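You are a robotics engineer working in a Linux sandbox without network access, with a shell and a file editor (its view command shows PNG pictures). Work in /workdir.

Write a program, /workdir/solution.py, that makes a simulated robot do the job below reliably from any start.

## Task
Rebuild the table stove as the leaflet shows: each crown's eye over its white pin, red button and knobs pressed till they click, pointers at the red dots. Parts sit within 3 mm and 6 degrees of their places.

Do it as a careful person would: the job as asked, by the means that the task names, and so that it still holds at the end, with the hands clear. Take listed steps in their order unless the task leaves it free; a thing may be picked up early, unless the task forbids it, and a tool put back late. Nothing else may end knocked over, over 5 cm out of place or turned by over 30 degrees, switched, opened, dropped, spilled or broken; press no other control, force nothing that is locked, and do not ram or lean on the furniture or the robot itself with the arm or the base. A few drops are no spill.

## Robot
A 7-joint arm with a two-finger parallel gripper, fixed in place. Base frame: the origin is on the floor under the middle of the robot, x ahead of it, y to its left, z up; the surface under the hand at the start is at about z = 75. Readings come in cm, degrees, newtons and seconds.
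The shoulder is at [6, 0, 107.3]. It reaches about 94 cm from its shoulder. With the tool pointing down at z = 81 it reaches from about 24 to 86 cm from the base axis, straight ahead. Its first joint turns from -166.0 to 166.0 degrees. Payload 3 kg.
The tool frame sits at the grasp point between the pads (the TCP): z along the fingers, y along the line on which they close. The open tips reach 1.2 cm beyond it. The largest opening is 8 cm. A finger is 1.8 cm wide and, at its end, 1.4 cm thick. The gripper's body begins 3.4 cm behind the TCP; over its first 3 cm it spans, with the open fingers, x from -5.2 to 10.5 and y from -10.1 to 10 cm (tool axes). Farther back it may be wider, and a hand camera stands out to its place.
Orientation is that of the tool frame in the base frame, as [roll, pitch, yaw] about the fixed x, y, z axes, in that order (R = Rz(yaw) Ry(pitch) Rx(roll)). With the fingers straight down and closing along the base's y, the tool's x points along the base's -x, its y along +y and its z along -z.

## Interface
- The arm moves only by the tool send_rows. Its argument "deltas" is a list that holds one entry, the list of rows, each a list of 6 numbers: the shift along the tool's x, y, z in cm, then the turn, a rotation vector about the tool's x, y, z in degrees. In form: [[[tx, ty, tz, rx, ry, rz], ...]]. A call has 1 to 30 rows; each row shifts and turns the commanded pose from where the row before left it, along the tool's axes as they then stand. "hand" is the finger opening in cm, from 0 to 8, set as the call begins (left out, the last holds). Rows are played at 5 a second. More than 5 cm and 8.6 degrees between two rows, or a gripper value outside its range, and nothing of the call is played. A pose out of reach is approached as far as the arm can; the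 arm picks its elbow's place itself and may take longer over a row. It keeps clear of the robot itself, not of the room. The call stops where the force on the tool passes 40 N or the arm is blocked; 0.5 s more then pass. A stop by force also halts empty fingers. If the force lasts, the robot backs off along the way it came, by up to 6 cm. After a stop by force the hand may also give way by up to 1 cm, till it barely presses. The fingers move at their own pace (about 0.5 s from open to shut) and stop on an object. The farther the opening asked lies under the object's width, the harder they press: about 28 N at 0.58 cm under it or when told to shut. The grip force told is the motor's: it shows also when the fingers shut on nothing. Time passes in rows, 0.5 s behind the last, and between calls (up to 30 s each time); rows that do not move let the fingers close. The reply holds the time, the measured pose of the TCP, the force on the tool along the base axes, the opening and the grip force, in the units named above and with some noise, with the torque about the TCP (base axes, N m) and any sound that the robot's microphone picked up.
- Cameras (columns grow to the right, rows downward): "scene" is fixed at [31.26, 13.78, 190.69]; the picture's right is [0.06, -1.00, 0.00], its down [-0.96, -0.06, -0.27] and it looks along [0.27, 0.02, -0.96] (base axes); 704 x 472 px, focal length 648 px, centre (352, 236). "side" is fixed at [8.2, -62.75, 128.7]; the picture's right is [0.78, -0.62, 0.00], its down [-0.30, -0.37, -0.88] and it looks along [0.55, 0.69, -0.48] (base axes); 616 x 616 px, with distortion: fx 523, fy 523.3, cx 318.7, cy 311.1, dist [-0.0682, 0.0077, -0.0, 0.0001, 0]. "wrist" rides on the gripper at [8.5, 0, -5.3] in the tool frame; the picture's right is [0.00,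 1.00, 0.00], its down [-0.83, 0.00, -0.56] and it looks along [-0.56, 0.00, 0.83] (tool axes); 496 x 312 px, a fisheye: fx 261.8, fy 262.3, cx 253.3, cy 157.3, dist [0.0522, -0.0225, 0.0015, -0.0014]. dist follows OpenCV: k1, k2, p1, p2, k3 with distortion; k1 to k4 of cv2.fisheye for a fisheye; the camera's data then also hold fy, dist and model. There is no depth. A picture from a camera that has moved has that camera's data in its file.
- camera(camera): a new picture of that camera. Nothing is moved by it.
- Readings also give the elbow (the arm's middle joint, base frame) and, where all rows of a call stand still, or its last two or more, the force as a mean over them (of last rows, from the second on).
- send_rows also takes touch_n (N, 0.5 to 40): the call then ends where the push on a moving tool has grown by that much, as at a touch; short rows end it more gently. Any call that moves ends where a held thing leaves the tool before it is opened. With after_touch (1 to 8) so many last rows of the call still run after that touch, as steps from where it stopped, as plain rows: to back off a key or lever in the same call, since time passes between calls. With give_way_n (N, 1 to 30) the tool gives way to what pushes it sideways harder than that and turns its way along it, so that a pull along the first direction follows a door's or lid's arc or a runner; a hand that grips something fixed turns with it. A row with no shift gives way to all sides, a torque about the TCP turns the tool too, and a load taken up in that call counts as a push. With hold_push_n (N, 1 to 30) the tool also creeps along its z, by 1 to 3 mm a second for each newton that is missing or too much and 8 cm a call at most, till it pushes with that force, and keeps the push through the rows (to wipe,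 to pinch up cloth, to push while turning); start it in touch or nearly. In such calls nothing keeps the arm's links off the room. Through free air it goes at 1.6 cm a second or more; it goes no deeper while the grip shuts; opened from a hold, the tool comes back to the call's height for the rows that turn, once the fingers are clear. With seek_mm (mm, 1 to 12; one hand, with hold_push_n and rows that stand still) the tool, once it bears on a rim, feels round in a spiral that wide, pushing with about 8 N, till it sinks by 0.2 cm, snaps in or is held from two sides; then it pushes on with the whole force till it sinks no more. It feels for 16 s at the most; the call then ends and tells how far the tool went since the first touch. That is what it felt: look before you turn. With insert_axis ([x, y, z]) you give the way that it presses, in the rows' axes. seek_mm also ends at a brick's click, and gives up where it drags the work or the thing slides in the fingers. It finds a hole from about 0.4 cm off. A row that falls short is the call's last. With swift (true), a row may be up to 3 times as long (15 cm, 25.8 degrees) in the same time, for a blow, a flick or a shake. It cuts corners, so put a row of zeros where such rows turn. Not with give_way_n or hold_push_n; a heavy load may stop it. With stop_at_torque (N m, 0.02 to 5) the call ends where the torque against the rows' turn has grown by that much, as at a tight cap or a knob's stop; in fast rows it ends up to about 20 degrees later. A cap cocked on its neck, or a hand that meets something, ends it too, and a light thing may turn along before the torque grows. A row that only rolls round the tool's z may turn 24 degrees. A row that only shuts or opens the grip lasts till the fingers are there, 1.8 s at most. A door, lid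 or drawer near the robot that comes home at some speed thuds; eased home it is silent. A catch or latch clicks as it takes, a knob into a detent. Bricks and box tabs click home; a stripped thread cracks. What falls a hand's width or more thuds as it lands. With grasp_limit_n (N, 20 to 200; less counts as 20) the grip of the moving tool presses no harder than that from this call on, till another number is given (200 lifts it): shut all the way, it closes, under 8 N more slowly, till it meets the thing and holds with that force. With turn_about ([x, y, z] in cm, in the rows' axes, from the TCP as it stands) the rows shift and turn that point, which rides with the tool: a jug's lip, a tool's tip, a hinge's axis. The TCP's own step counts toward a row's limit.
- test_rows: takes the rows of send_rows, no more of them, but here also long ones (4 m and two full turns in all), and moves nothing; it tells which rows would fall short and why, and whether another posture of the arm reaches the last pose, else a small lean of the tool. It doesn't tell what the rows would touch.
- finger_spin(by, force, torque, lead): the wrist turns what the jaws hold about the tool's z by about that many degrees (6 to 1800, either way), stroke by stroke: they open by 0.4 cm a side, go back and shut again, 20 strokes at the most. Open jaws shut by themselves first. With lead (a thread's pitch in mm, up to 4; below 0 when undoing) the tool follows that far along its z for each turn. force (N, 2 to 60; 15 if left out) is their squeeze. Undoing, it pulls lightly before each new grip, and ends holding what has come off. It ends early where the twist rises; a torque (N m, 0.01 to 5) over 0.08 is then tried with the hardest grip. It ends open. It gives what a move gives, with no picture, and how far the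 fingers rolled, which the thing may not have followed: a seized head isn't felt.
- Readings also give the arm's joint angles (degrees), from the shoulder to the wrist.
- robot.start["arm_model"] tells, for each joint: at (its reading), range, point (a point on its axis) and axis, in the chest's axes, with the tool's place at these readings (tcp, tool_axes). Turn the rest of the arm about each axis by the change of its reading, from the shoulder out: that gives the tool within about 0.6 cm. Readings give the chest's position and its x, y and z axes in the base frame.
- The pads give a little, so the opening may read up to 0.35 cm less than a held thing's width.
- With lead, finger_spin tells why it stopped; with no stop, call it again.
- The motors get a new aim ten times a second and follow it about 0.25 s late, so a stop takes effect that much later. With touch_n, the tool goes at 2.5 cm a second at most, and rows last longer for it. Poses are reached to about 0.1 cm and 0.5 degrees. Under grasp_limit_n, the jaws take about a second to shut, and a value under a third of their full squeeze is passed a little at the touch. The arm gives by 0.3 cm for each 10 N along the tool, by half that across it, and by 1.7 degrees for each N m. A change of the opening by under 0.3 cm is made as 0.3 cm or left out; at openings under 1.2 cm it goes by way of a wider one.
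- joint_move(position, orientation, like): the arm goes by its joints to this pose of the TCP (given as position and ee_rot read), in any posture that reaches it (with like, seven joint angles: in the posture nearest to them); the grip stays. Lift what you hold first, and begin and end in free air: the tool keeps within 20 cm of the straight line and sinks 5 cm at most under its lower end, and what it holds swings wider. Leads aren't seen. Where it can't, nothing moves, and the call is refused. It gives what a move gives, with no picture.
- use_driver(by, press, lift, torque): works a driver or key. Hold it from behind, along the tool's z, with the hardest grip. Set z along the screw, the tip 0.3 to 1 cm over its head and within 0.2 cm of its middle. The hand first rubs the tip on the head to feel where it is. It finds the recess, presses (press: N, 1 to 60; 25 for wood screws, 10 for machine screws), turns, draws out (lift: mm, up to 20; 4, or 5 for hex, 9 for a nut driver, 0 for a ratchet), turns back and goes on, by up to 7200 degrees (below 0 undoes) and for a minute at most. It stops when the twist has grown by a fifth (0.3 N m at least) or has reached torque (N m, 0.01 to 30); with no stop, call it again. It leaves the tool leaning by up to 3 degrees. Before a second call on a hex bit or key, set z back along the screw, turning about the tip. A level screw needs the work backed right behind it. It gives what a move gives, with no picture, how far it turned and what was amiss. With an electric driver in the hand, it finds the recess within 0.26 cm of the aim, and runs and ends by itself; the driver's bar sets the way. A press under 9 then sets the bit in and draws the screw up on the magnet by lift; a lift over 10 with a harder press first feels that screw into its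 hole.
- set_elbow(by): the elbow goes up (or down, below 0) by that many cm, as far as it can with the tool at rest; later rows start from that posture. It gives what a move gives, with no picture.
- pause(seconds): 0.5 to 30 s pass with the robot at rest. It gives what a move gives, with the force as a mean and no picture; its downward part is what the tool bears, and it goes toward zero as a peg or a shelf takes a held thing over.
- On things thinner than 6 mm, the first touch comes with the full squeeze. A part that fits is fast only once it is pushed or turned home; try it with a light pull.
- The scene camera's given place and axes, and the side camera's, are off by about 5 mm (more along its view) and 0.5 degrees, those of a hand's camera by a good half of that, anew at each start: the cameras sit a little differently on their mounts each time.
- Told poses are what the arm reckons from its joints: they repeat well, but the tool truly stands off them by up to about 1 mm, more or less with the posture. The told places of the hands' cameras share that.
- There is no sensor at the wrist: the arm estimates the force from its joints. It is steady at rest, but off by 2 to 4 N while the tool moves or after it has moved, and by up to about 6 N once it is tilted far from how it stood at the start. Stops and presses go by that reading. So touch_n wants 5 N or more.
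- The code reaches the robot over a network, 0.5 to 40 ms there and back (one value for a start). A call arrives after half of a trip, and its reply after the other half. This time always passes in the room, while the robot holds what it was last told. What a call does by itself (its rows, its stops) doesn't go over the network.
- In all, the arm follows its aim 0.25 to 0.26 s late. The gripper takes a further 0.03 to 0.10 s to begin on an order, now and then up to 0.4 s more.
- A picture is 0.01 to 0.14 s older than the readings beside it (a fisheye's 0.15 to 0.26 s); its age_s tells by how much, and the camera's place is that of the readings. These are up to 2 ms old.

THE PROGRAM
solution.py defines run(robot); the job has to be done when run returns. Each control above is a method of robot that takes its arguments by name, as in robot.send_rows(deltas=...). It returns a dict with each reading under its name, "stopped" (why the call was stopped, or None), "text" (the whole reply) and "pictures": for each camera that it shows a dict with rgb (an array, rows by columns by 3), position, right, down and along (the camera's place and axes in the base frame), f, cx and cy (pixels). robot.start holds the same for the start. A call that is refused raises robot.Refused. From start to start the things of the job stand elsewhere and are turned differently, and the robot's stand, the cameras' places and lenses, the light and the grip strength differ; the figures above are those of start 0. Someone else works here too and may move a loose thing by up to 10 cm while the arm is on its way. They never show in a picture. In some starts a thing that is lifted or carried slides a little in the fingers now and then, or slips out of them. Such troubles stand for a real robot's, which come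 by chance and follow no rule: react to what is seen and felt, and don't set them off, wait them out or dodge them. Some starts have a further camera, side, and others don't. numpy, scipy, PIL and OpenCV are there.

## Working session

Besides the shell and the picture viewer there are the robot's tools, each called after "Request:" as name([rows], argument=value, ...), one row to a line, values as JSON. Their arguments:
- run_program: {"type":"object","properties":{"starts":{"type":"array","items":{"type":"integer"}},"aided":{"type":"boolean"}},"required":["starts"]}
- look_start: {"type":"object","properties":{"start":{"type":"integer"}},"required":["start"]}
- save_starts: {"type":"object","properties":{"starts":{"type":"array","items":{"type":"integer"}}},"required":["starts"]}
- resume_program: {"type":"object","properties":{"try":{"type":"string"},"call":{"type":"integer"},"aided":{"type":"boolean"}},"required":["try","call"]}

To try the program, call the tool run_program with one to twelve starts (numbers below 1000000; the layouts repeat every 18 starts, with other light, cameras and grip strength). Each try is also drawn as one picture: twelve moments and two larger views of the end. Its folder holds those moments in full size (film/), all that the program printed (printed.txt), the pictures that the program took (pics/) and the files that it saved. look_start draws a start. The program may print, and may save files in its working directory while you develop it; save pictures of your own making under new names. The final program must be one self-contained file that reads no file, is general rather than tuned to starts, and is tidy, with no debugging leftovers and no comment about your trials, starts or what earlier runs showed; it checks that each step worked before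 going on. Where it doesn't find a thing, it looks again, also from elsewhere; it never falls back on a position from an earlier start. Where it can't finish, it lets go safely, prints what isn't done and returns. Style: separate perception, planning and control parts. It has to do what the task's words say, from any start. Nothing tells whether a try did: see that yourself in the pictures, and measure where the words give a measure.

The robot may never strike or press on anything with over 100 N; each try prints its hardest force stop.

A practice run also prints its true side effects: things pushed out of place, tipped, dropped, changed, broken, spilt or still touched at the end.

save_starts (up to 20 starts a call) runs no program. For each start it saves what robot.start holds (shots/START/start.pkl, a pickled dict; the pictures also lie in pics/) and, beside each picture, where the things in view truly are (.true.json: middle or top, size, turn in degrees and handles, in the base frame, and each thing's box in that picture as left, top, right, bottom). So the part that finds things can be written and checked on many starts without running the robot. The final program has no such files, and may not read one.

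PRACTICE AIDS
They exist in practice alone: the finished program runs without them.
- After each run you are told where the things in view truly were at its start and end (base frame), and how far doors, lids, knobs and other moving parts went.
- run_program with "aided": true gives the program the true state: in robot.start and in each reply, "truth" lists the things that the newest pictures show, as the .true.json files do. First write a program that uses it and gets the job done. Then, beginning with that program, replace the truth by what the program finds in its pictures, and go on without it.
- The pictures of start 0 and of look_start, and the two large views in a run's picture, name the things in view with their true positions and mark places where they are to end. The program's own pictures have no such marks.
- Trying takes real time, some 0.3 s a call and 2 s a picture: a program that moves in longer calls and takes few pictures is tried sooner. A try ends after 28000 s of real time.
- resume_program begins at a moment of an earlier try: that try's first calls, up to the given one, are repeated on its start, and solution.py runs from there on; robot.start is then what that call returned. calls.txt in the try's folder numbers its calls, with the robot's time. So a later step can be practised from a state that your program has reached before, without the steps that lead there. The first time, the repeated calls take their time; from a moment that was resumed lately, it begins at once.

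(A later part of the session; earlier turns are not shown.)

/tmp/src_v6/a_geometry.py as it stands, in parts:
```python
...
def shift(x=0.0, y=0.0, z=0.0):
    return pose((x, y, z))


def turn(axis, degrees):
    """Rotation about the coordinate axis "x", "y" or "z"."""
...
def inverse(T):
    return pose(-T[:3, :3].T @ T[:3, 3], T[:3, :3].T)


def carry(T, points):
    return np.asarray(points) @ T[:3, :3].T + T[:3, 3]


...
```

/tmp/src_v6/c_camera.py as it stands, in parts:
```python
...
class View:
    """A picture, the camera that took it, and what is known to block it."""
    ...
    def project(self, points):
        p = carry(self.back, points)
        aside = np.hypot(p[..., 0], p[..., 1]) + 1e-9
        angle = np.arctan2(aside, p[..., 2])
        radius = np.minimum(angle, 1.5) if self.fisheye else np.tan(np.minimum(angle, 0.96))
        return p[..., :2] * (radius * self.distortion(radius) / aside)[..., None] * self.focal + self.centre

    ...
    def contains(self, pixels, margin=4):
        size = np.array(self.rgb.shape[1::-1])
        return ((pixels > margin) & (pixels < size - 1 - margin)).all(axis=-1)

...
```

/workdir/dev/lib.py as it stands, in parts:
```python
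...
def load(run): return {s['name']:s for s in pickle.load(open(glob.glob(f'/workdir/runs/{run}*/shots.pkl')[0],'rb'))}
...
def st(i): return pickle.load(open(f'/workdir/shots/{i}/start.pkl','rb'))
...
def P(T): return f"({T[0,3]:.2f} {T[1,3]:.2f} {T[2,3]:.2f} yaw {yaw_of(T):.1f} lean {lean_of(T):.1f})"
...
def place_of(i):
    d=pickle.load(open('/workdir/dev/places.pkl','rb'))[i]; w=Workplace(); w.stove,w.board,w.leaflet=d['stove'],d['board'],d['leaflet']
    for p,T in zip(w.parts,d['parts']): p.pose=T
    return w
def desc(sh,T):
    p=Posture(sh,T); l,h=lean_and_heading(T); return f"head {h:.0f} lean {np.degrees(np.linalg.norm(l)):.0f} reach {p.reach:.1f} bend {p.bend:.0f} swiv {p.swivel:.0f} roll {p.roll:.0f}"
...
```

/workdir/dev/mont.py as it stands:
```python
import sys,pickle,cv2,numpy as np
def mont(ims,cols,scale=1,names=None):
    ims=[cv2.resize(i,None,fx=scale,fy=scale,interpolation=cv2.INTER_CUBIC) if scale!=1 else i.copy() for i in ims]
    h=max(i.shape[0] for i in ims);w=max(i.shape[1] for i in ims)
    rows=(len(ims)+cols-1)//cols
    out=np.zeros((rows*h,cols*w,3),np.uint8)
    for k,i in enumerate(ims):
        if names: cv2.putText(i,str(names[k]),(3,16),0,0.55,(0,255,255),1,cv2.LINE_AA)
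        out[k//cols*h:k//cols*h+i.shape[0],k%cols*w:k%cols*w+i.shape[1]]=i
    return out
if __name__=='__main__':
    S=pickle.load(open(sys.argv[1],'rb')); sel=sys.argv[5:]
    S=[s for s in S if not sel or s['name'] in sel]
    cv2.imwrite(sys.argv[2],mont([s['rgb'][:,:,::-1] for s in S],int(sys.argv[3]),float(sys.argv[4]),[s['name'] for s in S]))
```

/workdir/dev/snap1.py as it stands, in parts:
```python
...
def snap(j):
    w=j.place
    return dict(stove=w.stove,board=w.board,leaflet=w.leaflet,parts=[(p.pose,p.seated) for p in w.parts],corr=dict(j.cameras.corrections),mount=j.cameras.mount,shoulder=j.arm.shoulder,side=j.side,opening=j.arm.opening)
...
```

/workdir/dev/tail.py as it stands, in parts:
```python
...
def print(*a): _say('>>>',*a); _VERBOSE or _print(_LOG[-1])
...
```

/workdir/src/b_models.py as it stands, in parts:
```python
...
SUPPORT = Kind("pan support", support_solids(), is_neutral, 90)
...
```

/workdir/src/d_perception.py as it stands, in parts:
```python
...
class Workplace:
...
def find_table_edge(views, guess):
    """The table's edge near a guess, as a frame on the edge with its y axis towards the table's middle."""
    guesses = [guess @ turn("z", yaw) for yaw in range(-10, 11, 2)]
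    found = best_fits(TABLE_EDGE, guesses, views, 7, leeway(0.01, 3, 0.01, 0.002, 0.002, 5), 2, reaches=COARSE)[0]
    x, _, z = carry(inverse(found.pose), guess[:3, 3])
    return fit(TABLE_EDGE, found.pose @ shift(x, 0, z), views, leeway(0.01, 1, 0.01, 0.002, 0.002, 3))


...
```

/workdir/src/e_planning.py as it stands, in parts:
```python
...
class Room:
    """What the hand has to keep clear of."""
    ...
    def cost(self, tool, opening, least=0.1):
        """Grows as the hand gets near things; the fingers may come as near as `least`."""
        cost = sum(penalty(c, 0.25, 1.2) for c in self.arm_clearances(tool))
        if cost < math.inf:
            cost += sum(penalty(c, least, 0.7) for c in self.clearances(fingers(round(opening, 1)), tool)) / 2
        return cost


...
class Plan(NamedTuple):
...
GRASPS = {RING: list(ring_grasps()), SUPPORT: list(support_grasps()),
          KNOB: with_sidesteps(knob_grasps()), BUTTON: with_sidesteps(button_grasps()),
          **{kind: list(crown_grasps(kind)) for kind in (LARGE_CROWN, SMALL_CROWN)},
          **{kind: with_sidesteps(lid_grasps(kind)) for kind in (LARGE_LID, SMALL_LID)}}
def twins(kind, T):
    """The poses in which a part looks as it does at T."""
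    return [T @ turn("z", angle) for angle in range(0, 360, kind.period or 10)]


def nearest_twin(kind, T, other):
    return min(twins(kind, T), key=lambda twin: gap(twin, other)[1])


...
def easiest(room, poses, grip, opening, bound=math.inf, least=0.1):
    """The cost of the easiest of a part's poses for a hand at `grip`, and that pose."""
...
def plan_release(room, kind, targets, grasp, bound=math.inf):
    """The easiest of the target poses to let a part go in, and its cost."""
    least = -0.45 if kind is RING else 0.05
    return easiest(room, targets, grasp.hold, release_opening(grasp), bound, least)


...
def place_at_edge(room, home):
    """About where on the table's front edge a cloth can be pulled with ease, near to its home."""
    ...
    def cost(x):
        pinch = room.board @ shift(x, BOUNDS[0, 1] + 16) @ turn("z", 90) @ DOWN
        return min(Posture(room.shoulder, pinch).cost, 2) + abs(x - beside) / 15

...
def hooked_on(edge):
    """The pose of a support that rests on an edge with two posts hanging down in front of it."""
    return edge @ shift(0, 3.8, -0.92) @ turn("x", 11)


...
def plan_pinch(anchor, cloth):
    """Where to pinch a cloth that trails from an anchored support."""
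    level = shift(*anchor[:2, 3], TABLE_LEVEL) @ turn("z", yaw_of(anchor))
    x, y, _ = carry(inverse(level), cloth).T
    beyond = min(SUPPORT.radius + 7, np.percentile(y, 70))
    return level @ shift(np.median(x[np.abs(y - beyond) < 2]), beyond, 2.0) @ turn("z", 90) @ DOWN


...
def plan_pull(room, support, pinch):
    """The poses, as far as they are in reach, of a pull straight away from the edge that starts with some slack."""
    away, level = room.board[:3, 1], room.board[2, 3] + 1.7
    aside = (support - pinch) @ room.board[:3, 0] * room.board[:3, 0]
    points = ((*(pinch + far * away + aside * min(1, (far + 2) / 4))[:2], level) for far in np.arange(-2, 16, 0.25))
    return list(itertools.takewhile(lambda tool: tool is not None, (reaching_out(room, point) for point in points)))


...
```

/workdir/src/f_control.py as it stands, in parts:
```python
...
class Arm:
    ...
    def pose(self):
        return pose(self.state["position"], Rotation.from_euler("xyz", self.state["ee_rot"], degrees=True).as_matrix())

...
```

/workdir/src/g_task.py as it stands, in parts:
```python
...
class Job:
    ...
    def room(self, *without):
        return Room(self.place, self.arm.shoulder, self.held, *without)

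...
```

Request:
resume_program(try="029_start15", call=269, aided=true)

```text
start 15: the program ran to its end; ended at 585 s after 160 calls; force stops 0; side effects: none; picture: runs/043_start15/film.png
truly, at the start (base frame, cm): cream table stove middle [62.7, 21.0, 80.0], turned -90.0 degrees; steel drip ring middle [56.5, 56.0, 76.9], turned -90.0 degrees; large brass crown middle [77.4, 44.4, 77.2], turned -115.0 degrees; large black burner lid middle [68.2, 44.6, 76.9], turned -90.0 degrees; round pan support middle [73.5, 56.2, 78.5], turned -100.0 degrees; steel drip ring middle [48.5, -18.9, 76.6], turned -17.0 degrees; small brass crown middle [77.4, -2.4, 77.2], turned -65.0 degrees; small black burner lid middle [68.2, -2.6, 76.9], turned -90.0 degrees; round pan support middle [77.8, -22.6, 78.0], turned -68.0 degrees; black stove knob middle [60.5, 44.6, 77.4], turned -60.0 degrees; black stove knob middle [61.5, -9.2, 77.4], turned 6.0 degrees; red spark button middle [53.5, -4.9, 77.1], turned -132.0 degrees; grey stove board middle [65.7, 21.0, 75.6], turned -90.0 degrees
truly, at the end (base frame, cm): cream table stove middle [62.7, 21.0, 80.0], turned -90.0 degrees; steel drip ring middle [65.1, 29.8, 82.4], turned -161.0 degrees; large brass crown middle [65.6, 29.8, 83.2], turned -90.0 degrees; large black burner lid middle [65.1, 29.8, 84.3], turned -85.0 degrees; round pan support middle [65.1, 29.8, 84.0], turned 0.0 degrees; steel drip ring middle [65.1, 12.2, 82.4], turned 18.0 degrees; small brass crown middle [65.6, 12.2, 83.2], turned -90.0 degrees; small black burner lid middle [64.9, 12.1, 84.3], turned -141.0 degrees; round pan support middle [77.8, -22.6, 78.0], turned -68.0 degrees; black stove knob middle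 [60.5, 44.6, 77.4], turned -60.0 degrees; black stove knob middle [60.3, -2.8, 77.4], turned 15.0 degrees; red spark button middle [53.5, -4.9, 77.1], turned -132.0 degrees
state 029_start15@269
#1 start [('round ', [77.8, -22.6, 78.0], -68.0, 7), ('grey s', [65.7, 21.0, 75.6], -90.0, 0)]
#49 t456 >>> no grasp is in reach
#52 step 0 [('round ', [77.8, -22.6, 78.0], -68.0, 7), ('grey s', [65.7, 21.0, 75.6], -90.0, 0), ('yellow', [91.1, -19.9, 76.5], None, None)]
#66 t476 >>> no grasp is in reach
#67 step 1 [('round ', [77.8, -22.6, 78.0], -68.0, 7), ('yellow', [91.1, -19.9, 76.5], None, None)]
#79 t491 >>> no grasp is in reach
#80 step 2 [('round ', [77.8, -22.6, 78.0], -68.0, 7), ('yellow', [91.1, -19.9, 76.5], None, None)]
#92 t506 >>> no grasp is in reach
#93 step 3 [('round ', [77.8, -22.6, 78.0], -68.0, 7), ('yellow', [91.1, -19.9, 76.5], None, None)]
#105 t521 >>> no grasp is in reach
#106 step 4 [('round ', [77.8, -22.6, 78.0], -68.0, 7), ('yellow', [91.1, -19.9, 76.5], None, None)]
#118 t536 >>> no grasp is in reach
#119 step 5 [('round ', [77.8, -22.6, 78.0], -68.0, 7), ('yellow', [91.1, -19.9, 76.5], None, None)]
#131 t551 >>> no grasp is in reach
#132 step 6 [('round ', [77.8, -22.6, 78.0], -68.0, 7), ('yellow', [91.1, -19.9, 76.5], None, None)]
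#144 t566 >>> no grasp is in reach
#145 step 7 [('round ', [77.8, -22.6, 78.0], -68.0, 7), ('yellow', [91.1, -19.9, 76.5], None, None)]
#157 t581 >>> no grasp is in reach
#158 step 8 [('round ', [77.8, -22.6, 78.0], -68.0, 7), ('yellow', [91.1, -19.9, 76.5], None, None)]
#160 end [('round ', [77.8, -22.6, 78.0], -68.0, 7)]
```

Request:
resume_program(try="029_start2", call=386, aided=true)

```text
start 2: the program ran to its end; ended at 739 s after 127 calls; force stops 0; side effects: none; picture: runs/044_start2/film.png
truly, at the start (base frame, cm): cream table stove middle [67.7, 16.0, 80.0], turned -90.0 degrees; steel drip ring middle [61.5, 51.0, 76.9], turned -90.0 degrees; large brass crown middle [82.4, 39.4, 77.2], turned -115.0 degrees; large black burner lid middle [73.2, 39.6, 76.9], turned -90.0 degrees; round pan support middle [78.5, 51.2, 78.5], turned -100.0 degrees; steel drip ring middle [52.6, -18.4, 76.7], turned 143.0 degrees; small brass crown middle [81.7, -9.8, 77.2], turned 61.0 degrees; small black burner lid middle [73.2, -7.6, 76.9], turned -90.0 degrees; round pan support middle [83.8, -24.5, 78.0], turned 14.0 degrees; black stove knob middle [65.5, 39.6, 77.4], turned -60.0 degrees; black stove knob middle [65.5, -7.6, 77.4], turned -120.0 degrees; red spark button middle [63.9, -12.5, 77.1], turned 161.0 degrees
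truly, at the end (base frame, cm): cream table stove middle [67.7, 16.0, 80.0], turned -90.0 degrees; steel drip ring middle [70.1, 25.0, 82.4], turned -170.0 degrees; large brass crown middle [70.6, 24.8, 83.2], turned -90.0 degrees; large black burner lid middle [69.9, 24.8, 84.3], turned -109.0 degrees; round pan support middle [70.0, 24.8, 84.0], turned 0.0 degrees; steel drip ring middle [70.0, 7.1, 82.4], turned 119.0 degrees; small brass crown middle [70.6, 7.2, 83.2], turned -90.0 degrees; small black burner lid middle [70.0, 7.2, 84.3], turned -162.0 degrees; round pan support middle [83.8, -24.5, 78.0], turned 14.0 degrees; black stove knob middle [65.5, 39.6, 77.4], turned -60.0 degrees; black stove knob middle [65.5, -7.6, 77.4], turned -120.0 degrees; red spark button middle [63.9, -12.5, 77.1], turned 161.0 degrees
state 029_start2@386
#1 start [('round ', [83.8, -24.5, 78.0], 14.0, 7), ('grey s', [70.7, 16.0, 75.6], -90.0, 0)]
#19 t618 >>> no grasp is in reach
#21 step 0 [('round ', [83.8, -24.5, 78.0], 14.0, 7)]
#33 t636 >>> no grasp is in reach
#34 step 1 [('round ', [83.8, -24.5, 78.0], 14.0, 7), ('yellow', [96.2, -24.6, 76.7], None, None)]
#46 t649 >>> no grasp is in reach
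#47 step 2 [('round ', [83.8, -24.5, 78.0], 14.0, 7), ('yellow', [96.2, -24.6, 76.7], None, None), ('grey s', [70.7, 16.0, 75.6], -90.0, 0)]
#59 t665 >>> no grasp is in reach
#60 step 3 [('round ', [83.8, -24.5, 78.0], 14.0, 7), ('yellow', [96.2, -24.6, 76.7], None, None)]
#72 t679 >>> no grasp is in reach
#73 step 4 [('round ', [83.8, -24.5, 78.0], 14.0, 7), ('yellow', [96.2, -24.6, 76.7], None, None), ('grey s', [70.7, 16.0, 75.6], -90.0, 0)]
#85 t692 >>> no grasp is in reach
#86 step 5 [('round ', [83.8, -24.5, 78.0], 14.0, 7), ('yellow', [96.2, -24.6, 76.7], None, None)]
#98 t706 >>> no grasp is in reach
#99 step 6 [('round ', [83.8, -24.5, 78.0], 14.0, 7), ('yellow', [96.2, -24.6, 76.7], None, None), ('grey s', [70.7, 16.0, 75.6], -90.0, 0)]
#111 t720 >>> no grasp is in reach
#112 step 7 [('round ', [83.8, -24.5, 78.0], 14.0, 7), ('yellow', [96.2, -24.6, 76.7], None, None)]
#124 t734 >>> no grasp is in reach
#125 step 8 [('round ', [83.8, -24.5, 78.0], 14.0, 7), ('yellow', [96.2, -24.6, 76.7], None, None), ('grey s', [70.7, 16.0, 75.6], -90.0, 0)]
#127 end [('round ', [83.8, -24.5, 78.0], 14.0, 7)]
```

```bash
cd /workdir && export OMP_NUM_THREADS=1 OPENBLAS_NUM_THREADS=1 && for r in 043_start15 044_start2; do grep -v "  fit in\|  identify\|  refit\|turn in\|is_home" runs/$r/log.txt | cut -c1-220 | head -14; done; cat > dev/c3.py <<'P'
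exec(open('/workdir/dev/lib.py').read())
for run,home in (('029_start15',(92.2,-19.9,76.7)),('029_start2',(96.8,-24.9,76.7)),('029_start7',(91,53,76.7))):
    f=f'dev/snap/{run}.pkl'
    if not os.path.exists(f): f=f'runs/{run}/snap.pkl'
    S=pickle.load(open(f,'rb')); call={'029_start15':269,'029_start2':386,'029_start7':253}[run]; s=S[max(c for c in S if c<=call)]
    w=Workplace(); w.stove,w.board,w.leaflet=s['stove'],s['board'],s['leaflet']
    for p,(T,seated) in zip(w.parts,s['parts']): p.pose,p.seated=T,seated
    part=next(p for p in w.parts if not p.seated); room=Room(w,s['shoulder'],part)
    g=place_at_edge(room,np.array(home))@shift(0,0.8); A=hooked_on(g); print(run,P(A),P(part.pose))
    for src in twins(SUPPORT,part.pose):
        tgt=nearest_twin(SUPPORT,A,src)
        for gr in GRASPS[SUPPORT]:
            a=easiest(room,[src],gr.take,gr.opening)[0]; b=plan_release(room,SUPPORT,[tgt],gr)[0]
            if a<np.inf: print(f'  {a:.1f} {b:.1f}',desc(room.shoulder,src@gr.take),'|',desc(room.shoulder,tgt@gr.take), f'{room.cost(tgt@gr.take,1.6):.1f}') if b<np.inf or '-v' in sys.argv else 0
P
python dev/c3.py -v | head -50
```

```text
#7 t396 examine right pan support at [ 78.2 -22.6  77.2] -> True (77.81 -22.37 75.76 yaw 22.5 lean 6.9)
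#13 t403 look_at_cloth [ 92.2 -19.9  76.7] area 244 home None
#22 t416 find_table_edge 0.86 (23.62 -20.10 74.91 yaw -90.1 lean 0.0) [0.00 1.00 -0.07 | 0.0 0.0 -0.2]
#22 t416 swing_to_trail -11
#32 t428 examine right knob at [61.6 -9.3 76.6] -> True (61.57 -9.20 76.22 yaw 6.0 lean 0.1)
#32 t428 plan_grasp right knob cost 0.0 [-0.00 -0.13 2.74 | 4.7 4.7 -89.9] head -84 lean 6 reach 48.8 bend 30 roll 64
#43 t446 plan_set_down (60.33 -2.73 76.20 yaw 15.0 lean 0.0) head -75 lean 6 reach 47.1 bend 28 roll 61
#47 t453    ! stopped in row 16: the force on the tool changed by as much  None [60.36, -2.84, 78.92] [-2.0, -0.4, 0.5] 1.24 
#49 t456 plan_grasp right pan support NONE
#49 t456 >>> no grasp is in reach
#60 t469 examine right pan support at [ 77.9 -22.6  77.8] -> True (77.83 -22.38 75.76 yaw 22.6 lean 7.0)
#66 t476 look_at_cloth [ 92.2 -19.9  76.7] area 245 home [ 92.2 -19.9  76.7]
#66 t476 swing_to_trail -11
#66 t476 plan_grasp right pan support NONE
#7 t601 examine right pan support at [ 84.  -24.7  77. ] -> True (83.73 -24.15 75.71 yaw 14.4 lean 7.0)
#13 t609 look_at_cloth [ 96.9 -25.   76.7] area 237 home None
#19 t618 find_table_edge 0.90 (28.53 -31.79 74.95 yaw -89.9 lean 0.0) [-0.00 0.98 -0.01 | 0.0 0.0 0.2]
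#19 t618 swing_to_trail 3
#19 t618 plan_grasp right pan support NONE
#19 t618 >>> no grasp is in reach
#27 t629 examine right pan support at [ 83.8 -24.4  77.7] -> True (83.74 -24.12 75.68 yaw 14.5 lean 7.1)
#33 t636 look_at_cloth [ 96.8 -25.   76.7] area 237 home [ 96.9 -25.   76.7]
#33 t636 swing_to_trail 3
#33 t636 plan_grasp right pan support NONE
#33 t636 >>> no grasp is in reach
#40 t642 examine right pan support at [ 83.8 -24.4  77.7] -> True (83.75 -24.15 75.67 yaw 14.4 lean 7.1)
#46 t649 look_at_cloth [ 97.2 -24.1  76.7] area 225 home [ 96.9 -25.   76.7]
#46 t649 swing_to_trail -1
029_start15 (27.60 -20.31 74.07 yaw -89.7 lean 11.0) (78.12 -22.40 75.22 yaw 22.5 lean 6.9)
  1.3 inf head 66 lean 41 reach 69.4 bend 68 swiv 22 roll -109 | head 48 lean 44 reach 27.5 bend 44 swiv 74 roll -181 0.7
  0.4 inf head 66 lean 35 reach 69.3 bend 66 swiv 19 roll -105 | head 47 lean 38 reach 27.1 bend 37 swiv 75 roll -179 0.0
  0.4 inf head 66 lean 29 reach 69.2 bend 64 swiv 16 roll -102 | head 47 lean 33 reach 27.0 bend 31 swiv 76 roll -177 0.0
  0.4 inf head 67 lean 23 reach 69.2 bend 63 swiv 13 roll -97 | head 47 lean 27 reach 27.4 bend 24 swiv 78 roll -175 0.0
  0.5 inf head 67 lean 17 reach 69.3 bend 62 swiv 9 roll -93 | head 46 lean 21 reach 28.5 bend 17 swiv 78 roll -171 0.0
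  0.6 inf head 67 lean 12 reach 69.4 bend 63 swiv 6 roll -89 | head 46 lean 16 reach 31.0 bend 10 swiv 69 roll -156 0.0
  0.8 inf head 67 lean 7 reach 69.7 bend 64 swiv 3 roll -84 | head 45 lean 11 reach 34.7 bend 8 swiv 34 roll -116 0.0
  1.2 inf head 68 lean 5 reach 70.0 bend 66 swiv 0 roll -80 | head 45 lean 8 reach 36.3 bend 8 swiv 0 roll -76 0.0
  1.7 inf head 68 lean 9 reach 70.4 bend 69 swiv 3 roll -76 | head 44 lean 9 reach 35.1 bend 10 swiv 22 roll -50 0.0
  2.9 inf head -112 lean 9 reach 70.4 bend 69 swiv 3 roll 104 | head -136 lean 9 reach 35.1 bend 10 swiv 22 roll 130 0.0
  2.0 inf head -112 lean 5 reach 70.0 bend 66 swiv 0 roll 100 | head -135 lean 8 reach 36.3 bend 8 swiv 0 roll 104 0.0
  1.3 inf head -113 lean 7 reach 69.7 bend 64 swiv 3 roll 96 | head -135 lean 11 reach 34.7 bend 8 swiv 34 roll 64 0.0
  0.8 inf head -113 lean 12 reach 69.4 bend 63 swiv 6 roll 91 | head -134 lean 16 reach 31.0 bend 10 swiv 69 roll 24 0.0
  0.5 inf head -113 lean 17 reach 69.3 bend 62 swiv 9 roll 87 | head -134 lean 21 reach 28.5 bend 17 swiv 78 roll 9 0.0
  0.4 inf head -113 lean 23 reach 69.2 bend 63 swiv 13 roll 83 | head -133 lean 27 reach 27.4 bend 24 swiv 78 roll 5 0.0
  0.4 inf head -114 lean 29 reach 69.2 bend 64 swiv 16 roll 78 | head -133 lean 33 reach 27.0 bend 31 swiv 76 roll 3 0.0
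  0.4 inf head -114 lean 35 reach 69.3 bend 66 swiv 19 roll 75 | head -133 lean 38 reach 27.1 bend 37 swiv 75 roll 1 0.0
  1.5 inf head -114 lean 41 reach 69.4 bend 68 swiv 22 roll 71 | head -132 lean 44 reach 27.5 bend 44 swiv 74 roll -1 0.0
  0.5 inf head 158 lean 23 reach 69.4 bend 83 swiv 3 roll -179 | head 136 lean 13 reach 21.6 bend 13 swiv 31 roll -217 0.0
  0.1 inf head 158 lean 18 reach 67.0 bend 71 swiv 3 roll -179 | head 136 lean 9 reach 27.0 bend 11 swiv 33 roll -220 0.0
  0.1 inf head 158 lean 12 reach 64.7 bend 60 swiv 4 roll -180 | head 136 lean 8 reach 29.0 bend 8 swiv 51 roll 122 0.0
  0.1 inf head 157 lean 7 reach 62.5 bend 50 swiv 4 roll -180 | head 135 lean 11 reach 27.4 bend 8 swiv 103 roll 69 0.1
  0.1 inf head 157 lean 5 reach 60.4 bend 40 swiv 5 roll -180 | head 135 lean 16 reach 25.9 bend 12 swiv 133 roll 38 0.1
  0.1 inf head 157 lean 9 reach 58.4 bend 31 swiv 5 roll -181 | head 134 lean 21 reach 24.2 bend 18 swiv 145 roll 25 0.1
  0.6 inf head 157 lean 14 reach 56.7 bend 21 swiv 7 roll -182 | head 134 lean 27 reach 22.3 bend 25 swiv 150 roll 18 0.1
  0.6 inf head 156 lean 31 reach 66.0 bend 21 swiv 1 roll -173 | head 133 lean 44 reach 16.9 bend 54 swiv 153 roll 9 0.1
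  0.6 inf head -24 lean 31 reach 66.0 bend 21 swiv 1 roll 7 | head -47 lean 44 reach 16.9 bend 54 swiv 153 roll -171 inf
  0.4 inf head -23 lean 14 reach 56.7 bend 21 swiv 7 roll -2 | head -46 lean 27 reach 22.3 bend 25 swiv 150 roll -162 0.1
  0.0 inf head -23 lean 9 reach 58.4 bend 31 swiv 5 roll -1 | head -46 lean 21 reach 24.2 bend 18 swiv 145 roll -155 0.1
  0.0 inf head -23 lean 5 reach 60.4 bend 40 swiv 5 roll -0 | head -45 lean 16 reach 25.9 bend 12 swiv 133 roll -142 0.1
  0.0 inf head -23 lean 7 reach 62.5 bend 50 swiv 4 roll -0 | head -45 lean 11 reach 27.4 bend 8 swiv 103 roll -111 0.1
  0.0 inf head -22 lean 12 reach 64.7 bend 60 swiv 4 roll 0 | head -44 lean 8 reach 29.0 bend 8 swiv 51 roll -58 0.0
  0.0 inf head -22 lean 18 reach 67.0 bend 71 swiv 3 roll 1 | head -44 lean 9 reach 27.0 bend 11 swiv 33 roll -40 0.0
  0.5 inf head -22 lean 23 reach 69.4 bend 83 swiv 3 roll 1 | head -44 lean 13 reach 21.6 bend 13 swiv 31 roll -37 0.0
  2.2 inf head -111 lean 26 reach 69.6 bend 68 swiv 13 roll 107 | head -137 lean 23 reach 29.1 bend 20 swiv 83 roll -181 0.0
  1.6 inf head -112 lean 20 reach 69.3 bend 65 swiv 10 roll 103 | head -136 lean 18 reach 30.7 bend 14 swiv 82 roll -186 0.0
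  1.0 inf head -112 lean 14 reach 69.1 bend 63 swiv 7 roll 99 | head -136 lean 13 reach 33.7 bend 8 swiv 66 roll -208 0.0
  0.6 inf head -112 lean 9 reach 68.9 bend 62 swiv 4 roll 95 | head -136 lean 9 reach 36.2 bend 6 swiv 20 roll 101 0.0
  0.4 inf head -112 lean 5 reach 68.9 bend 62 swiv 1 roll 91 | head -135 lean 8 reach 36.6 bend 7 swiv 21 roll 55 0.0
  0.3 inf head -113 lean 7 reach 68.9 bend 62 swiv 3 roll 86 | head -135 lean 11 reach 34.1 bend 10 swiv 47 roll 23 0.1
  1.6 inf head -113 lean 12 reach 69.0 bend 63 swiv 6 roll 82 | head -134 lean 16 reach 30.5 bend 15 swiv 62 roll 4 0.1
  0.5 inf head 68 lean 9 reach 68.9 bend 62 swiv 4 roll -85 | head 44 lean 9 reach 36.2 bend 6 swiv 20 roll -79 0.0
  0.3 inf head 68 lean 14 reach 69.1 bend 63 swiv 7 roll -81 | head 44 lean 13 reach 33.7 bend 8 swiv 66 roll -28 0.0
  0.5 inf head 68 lean 20 reach 69.3 bend 65 swiv 10 roll -77 | head 44 lean 18 reach 30.7 bend 14 swiv 82 roll -6 0.0
  0.7 inf head 69 lean 26 reach 69.6 bend 68 swiv 13 roll -73 | head 43 lean 23 reach 29.1 bend 20 swiv 83 roll -1 0.0
  1.0 inf head 69 lean 32 reach 69.9 bend 71 swiv 15 roll -70 | head 43 lean 29 reach 28.4 bend 27 swiv 80 roll 1 0.0
  0.5 inf head -24 lean 26 reach 66.8 bend 21 swiv 4 roll 1 | head -47 lean 38 reach 30.1 bend 28 swiv 156 roll -163 0.0
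  0.0 inf head -24 lean 20 reach 68.1 bend 31 swiv 3 roll 1 | head -46 lean 33 reach 32.0 bend 20 swiv 150 roll -157 0.0
  0.6 inf head -23 lean 14 reach 69.7 bend 43 swiv 3 roll 1 | head -46 lean 27 reach 33.9 bend 12 swiv 139 roll -146 0.0Exception ignored on flushing sys.stdout:
BrokenPipeError: [Errno 32] Broken pipe
```

```bash
cd /workdir && export OMP_NUM_THREADS=1 OPENBLAS_NUM_THREADS=1 && cat > dev/c4.py <<'P'
exec(open('/workdir/dev/lib.py').read())
for i in range(18):
    w=place_of(i); v=View(st(i)['pictures']['scene']); out=[]
    for g in (shift(59,-15,-1.2)@turn('z',90),shift(-59,-15,-1.2)@turn('z',-90),shift(40,-42,-1.2),shift(-40,-42,-1.2)):
        G=w.board@g
        if not v.contains(v.project(G[:3,3][None]),5)[0]: out.append('   --   '); continue
        f=find_table_edge([v],G); b=carry(inverse(w.board),f.pose[:3,3]); out.append(f'{b[0]:.1f},{b[1]:.1f} ({f.score:.2f})')
    print(i,P(w.board),out)
P
python dev/c4.py
sed -i 's/g=place_at_edge(room,np.array(home))@shift(0,0.8)/g=w.board@shift(np.sign(carry(inverse(w.board),home)[0])*float(sys.argv[1]),-42,-1.2)/' dev/c3.py; python dev/c3.py 46;  python dev/c3.py 50
```

```text
0 (65.55 20.83 76.18 yaw -89.9 lean 0.0) ['58.2,-15.0 (0.39)', '   --   ', '   --   ', '-40.0,-42.9 (0.96)']
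1 (65.82 20.89 76.19 yaw -89.9 lean 0.0) ['58.1,-15.0 (0.99)', '-61.5,-15.0 (0.32)', '   --   ', '-40.0,-41.5 (0.97)']
2 (70.72 15.98 76.18 yaw -90.0 lean 0.0) ['58.1,-15.0 (0.99)', '-62.7,-15.0 (0.66)', '40.0,-42.6 (0.99)', '   --   ']
3 (45.78 54.28 76.18 yaw -45.0 lean 0.0) ['   --   ', '-61.8,-15.0 (0.87)', '   --   ', '-40.0,-41.8 (0.97)']
4 (70.58 16.11 76.19 yaw -90.2 lean 0.0) ['57.2,-15.0 (0.99)', '-63.3,-14.6 (0.54)', '   --   ', '-40.0,-43.0 (0.87)']
5 (65.70 21.09 76.18 yaw -90.0 lean 0.0) ['57.5,-15.0 (0.99)', '   --   ', '   --   ', '-40.0,-42.1 (0.96)']
6 (65.57 11.13 76.20 yaw -89.7 lean 0.0) ['57.6,-15.0 (0.99)', '-62.6,-14.9 (0.81)', '40.0,-42.5 (0.99)', '-40.0,-41.6 (0.98)']
7 (65.77 11.09 76.19 yaw -90.0 lean 0.0) ['   --   ', '-62.5,-15.0 (0.94)', '   --   ', '-40.0,-38.7 (0.66)']
8 (70.73 16.02 76.18 yaw -90.0 lean 0.0) ['57.8,-15.0 (0.99)', '-62.9,-15.0 (0.75)', '40.0,-42.3 (0.99)', '   --   ']
9 (65.75 20.82 76.18 yaw -90.0 lean 0.0) ['57.6,-15.0 (0.99)', '   --   ', '   --   ', '-40.0,-41.8 (0.98)']
10 (70.74 15.98 76.18 yaw -90.0 lean 0.0) ['57.7,-15.0 (0.99)', '-62.5,-15.0 (0.93)', '40.0,-43.0 (0.99)', '   --   ']
11 (45.79 54.21 76.20 yaw -45.3 lean 0.0) ['56.9,-15.0 (0.99)', '   --   ', '   --   ', '-40.0,-41.7 (0.97)']
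12 (65.69 21.11 76.18 yaw -90.1 lean 0.0) ['56.1,-15.0 (0.99)', '   --   ', '40.0,-42.4 (0.99)', '   --   ']
13 (65.63 20.91 76.19 yaw -90.0 lean 0.0) ['57.8,-15.0 (0.99)', '   --   ', '   --   ', '-40.0,-43.0 (0.96)']
14 (65.71 10.97 76.18 yaw -90.0 lean 0.0) ['57.1,-15.0 (0.99)', '   --   ', '   --   ', '-40.0,-41.5 (0.99)']
15 (65.67 20.94 76.19 yaw -89.9 lean 0.0) ['57.5,-15.0 (0.99)', '-61.4,-15.0 (0.97)', '40.0,-43.6 (0.99)', '-40.0,-43.3 (0.97)']
16 (65.55 16.07 76.19 yaw -89.7 lean 0.0) ['58.1,-15.0 (0.74)', '   --   ', '40.0,-43.2 (0.41)', '   --   ']
17 (65.75 21.05 76.19 yaw -90.0 lean 0.0) ['57.3,-15.0 (0.99)', '-63.6,-14.2 (0.00)', '40.0,-42.2 (0.99)', '   --   ']
029_start15 (27.82 -25.31 74.07 yaw -89.7 lean 11.0) (78.12 -22.40 75.22 yaw 22.5 lean 6.9)
  1.6 3.4 head -113 lean 12 reach 69.0 bend 63 swiv 6 roll 82 | head -134 lean 16 reach 32.7 bend 16 swiv 54 roll 10 0.1
029_start2 (32.13 -30.00 74.05 yaw -90.1 lean 11.0) (83.92 -24.45 75.03 yaw 14.4 lean 6.5)
029_start7 (27.43 57.21 74.06 yaw -90.0 lean 11.0) (79.52 50.90 75.07 yaw 57.9 lean 6.6)
029_start15 (27.84 -29.31 74.07 yaw -89.7 lean 11.0) (78.12 -22.40 75.22 yaw 22.5 lean 6.9)
  1.6 2.1 head -113 lean 12 reach 69.0 bend 63 swiv 6 roll 82 | head -134 lean 16 reach 34.5 bend 17 swiv 48 roll 13 0.1
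029_start2 (32.12 -34.00 74.05 yaw -90.1 lean 11.0) (83.92 -24.45 75.03 yaw 14.4 lean 6.5)
029_start7 (27.43 61.21 74.06 yaw -90.0 lean 11.0) (79.52 50.90 75.07 yaw 57.9 lean 6.6)
```

```bash
cd /workdir && export OMP_NUM_THREADS=1 OPENBLAS_NUM_THREADS=1 && cat > dev/c3.py <<'P'
exec(open('/workdir/dev/lib.py').read())
for run,home in (('029_start15',(92.2,-19.9,76.7)),('029_start2',(96.8,-24.9,76.7)),('029_start7',(91,53,76.7))):
    f=f'dev/snap/{run}.pkl'
    if not os.path.exists(f): f=f'runs/{run}/snap.pkl'
    S=pickle.load(open(f,'rb')); call={'029_start15':269,'029_start2':386,'029_start7':253}[run]; s=S[max(c for c in S if c<=call)]
    w=Workplace(); w.stove,w.board,w.leaflet=s['stove'],s['board'],s['leaflet']
    for p,(T,seated) in zip(w.parts,s['parts']): p.pose,p.seated=T,seated
    part=next(p for p in w.parts if not p.seated); room=Room(w,s['shoulder'],part); print(run,s['shoulder'])
    for x in (38,42,46,48,50):
        g=w.board@shift(np.sign(carry(inverse(w.board),home)[0])*x,-42,-1.2); A=hooked_on(g)
        res=[]
        for k,tgt in enumerate(twins(SUPPORT,A)):
            for gr in GRASPS[SUPPORT]:
                b=plan_release(room,SUPPORT,[tgt],gr)[0]
                if b<np.inf: res.append((b+gr.cost,k,desc(room.shoulder,tgt@gr.take)))
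        res.sort(); pin=plan_pinch(A,carry(g,[(0,y,0) for y in np.arange(10,30,0.5)])); pl=plan_pull(room,A[:3,3],pin[:3,3])
        print(' ',x,P(A),len(res),[f'{c:.1f} {k} {d}' for c,k,d in res[:2]],'\n      pinch',desc(room.shoulder,pin),len(pl))
P
python dev/c3.py
```

```text
029_start15 [ 6.0100e+00 -1.0000e-02  1.0729e+02]
  38 (27.78 -17.31 74.07 yaw -89.7 lean 11.0) 8 ['1.1 0 head -43 lean 23 reach 34.1 bend 39 swiv 11 roll -11', '1.3 0 head -43 lean 18 reach 31.9 bend 31 swiv 13 roll -14'] 
      pinch head 0 lean 0 reach 32.6 bend 8 swiv 0 roll -26 72
  42 (27.80 -21.31 74.07 yaw -89.7 lean 11.0) 9 ['0.7 0 head -43 lean 18 reach 34.7 bend 33 swiv 10 roll -15', '0.9 0 head -44 lean 13 reach 32.6 bend 25 swiv 14 roll -19'] 
      pinch head 0 lean 0 reach 34.4 bend 10 swiv 0 roll -31 72
  46 (27.82 -25.31 74.07 yaw -89.7 lean 11.0) 16 ['0.4 0 head -44 lean 13 reach 35.5 bend 28 swiv 11 roll -20', '0.6 0 head -43 lean 18 reach 37.7 bend 36 swiv 8 roll -16'] 
      pinch head 0 lean 0 reach 36.5 bend 12 swiv 0 roll -35 72
  48 (27.83 -27.31 74.07 yaw -89.7 lean 11.0) 20 ['0.4 0 head -44 lean 13 reach 37.1 bend 29 swiv 10 roll -20', '0.5 0 head -44 lean 9 reach 35.2 bend 21 swiv 16 roll -26'] 
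      pinch head 0 lean 0 reach 37.6 bend 13 swiv 0 roll -37 72
  50 (27.84 -29.31 74.07 yaw -89.7 lean 11.0) 22 ['0.4 0 head -44 lean 13 reach 38.7 bend 31 swiv 9 roll -21', '0.4 0 head -44 lean 9 reach 36.8 bend 23 swiv 14 roll -26'] 
      pinch head 0 lean 0 reach 38.8 bend 14 swiv 0 roll -39 72
029_start2 [ 6.0100e+00 -1.7600e-02  1.0729e+02]
  38 (32.14 -22.00 74.05 yaw -90.1 lean 11.0) 16 ['0.4 0 head -44 lean 13 reach 35.9 bend 28 swiv 14 roll -15', '0.6 0 head -43 lean 18 reach 38.1 bend 36 swiv 11 roll -12'] 
      pinch head -0 lean 0 reach 38.4 bend 14 swiv 0 roll -29 72
  42 (32.13 -26.00 74.05 yaw -90.1 lean 11.0) 25 ['0.4 0 head -44 lean 13 reach 38.7 bend 30 swiv 12 roll -16', '0.4 0 head -44 lean 9 reach 36.8 bend 22 swiv 16 roll -21'] 
      pinch head -0 lean 0 reach 40.4 bend 16 swiv 0 roll -33 72
  46 (32.13 -30.00 74.05 yaw -90.1 lean 11.0) 27 ['0.3 0 head -44 lean 9 reach 39.7 bend 25 swiv 14 roll -22', '0.4 0 head -44 lean 13 reach 41.7 bend 33 swiv 10 roll -17'] 
      pinch head -0 lean 0 reach 42.6 bend 18 swiv 0 roll -37 72
  48 (32.13 -32.00 74.05 yaw -90.1 lean 11.0) 32 ['0.2 0 head -44 lean 9 reach 41.3 bend 27 swiv 13 roll -22', '0.4 0 head -44 lean 13 reach 43.3 bend 35 swiv 9 roll -18'] 
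      pinch head -0 lean 0 reach 43.8 bend 19 swiv 0 roll -38 72
  50 (32.12 -34.00 74.05 yaw -90.1 lean 11.0) 36 ['0.2 0 head -44 lean 9 reach 42.8 bend 28 swiv 12 roll -22', '0.4 0 head -44 lean 13 reach 44.9 bend 37 swiv 8 roll -18'] 
      pinch head -0 lean 0 reach 45.0 bend 21 swiv 0 roll -40 72
029_start7 [6.000e+00 1.000e-02 1.073e+02]
  38 (27.43 49.21 74.06 yaw -90.0 lean 11.0) 61 ['0.0 1 head 45 lean 8 reach 51.8 bend 33 swiv 11 roll 34', '0.1 1 head 45 lean 11 reach 50.3 bend 25 swiv 18 roll 42'] 
      pinch head 0 lean 0 reach 52.9 bend 29 swiv 0 roll 54 72
  42 (27.43 53.21 74.06 yaw -90.0 lean 11.0) 65 ['0.0 1 head 45 lean 11 reach 53.8 bend 29 swiv 15 roll 40', '0.0 1 head 45 lean 8 reach 55.5 bend 37 swiv 9 roll 34'] 
      pinch head 0 lean 0 reach 56.1 bend 33 swiv 0 roll 56 72
  46 (27.43 57.21 74.06 yaw -90.0 lean 11.0) 73 ['0.0 1 head 45 lean 11 reach 57.5 bend 34 swiv 13 roll 39', '0.0 1 head 45 lean 8 reach 59.1 bend 42 swiv 8 roll 33'] 
      pinch head 0 lean 0 reach 59.4 bend 38 swiv 0 roll 58 72
  48 (27.43 59.21 74.06 yaw -90.0 lean 11.0) 71 ['0.0 1 head 45 lean 11 reach 59.3 bend 36 swiv 12 roll 39', '0.0 1 head 45 lean 8 reach 61.0 bend 44 swiv 7 roll 33'] 
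      pinch head 0 lean 0 reach 61.1 bend 40 swiv 0 roll 59 72
  50 (27.43 61.21 74.06 yaw -90.0 lean 11.0) 72 ['0.0 1 head 45 lean 11 reach 61.2 bend 39 swiv 11 roll 38', '0.0 1 head 45 lean 16 reach 59.7 bend 32 swiv 17 roll 45'] 
      pinch head 0 lean 0 reach 62.8 bend 43 swiv 0 roll 60 72
```

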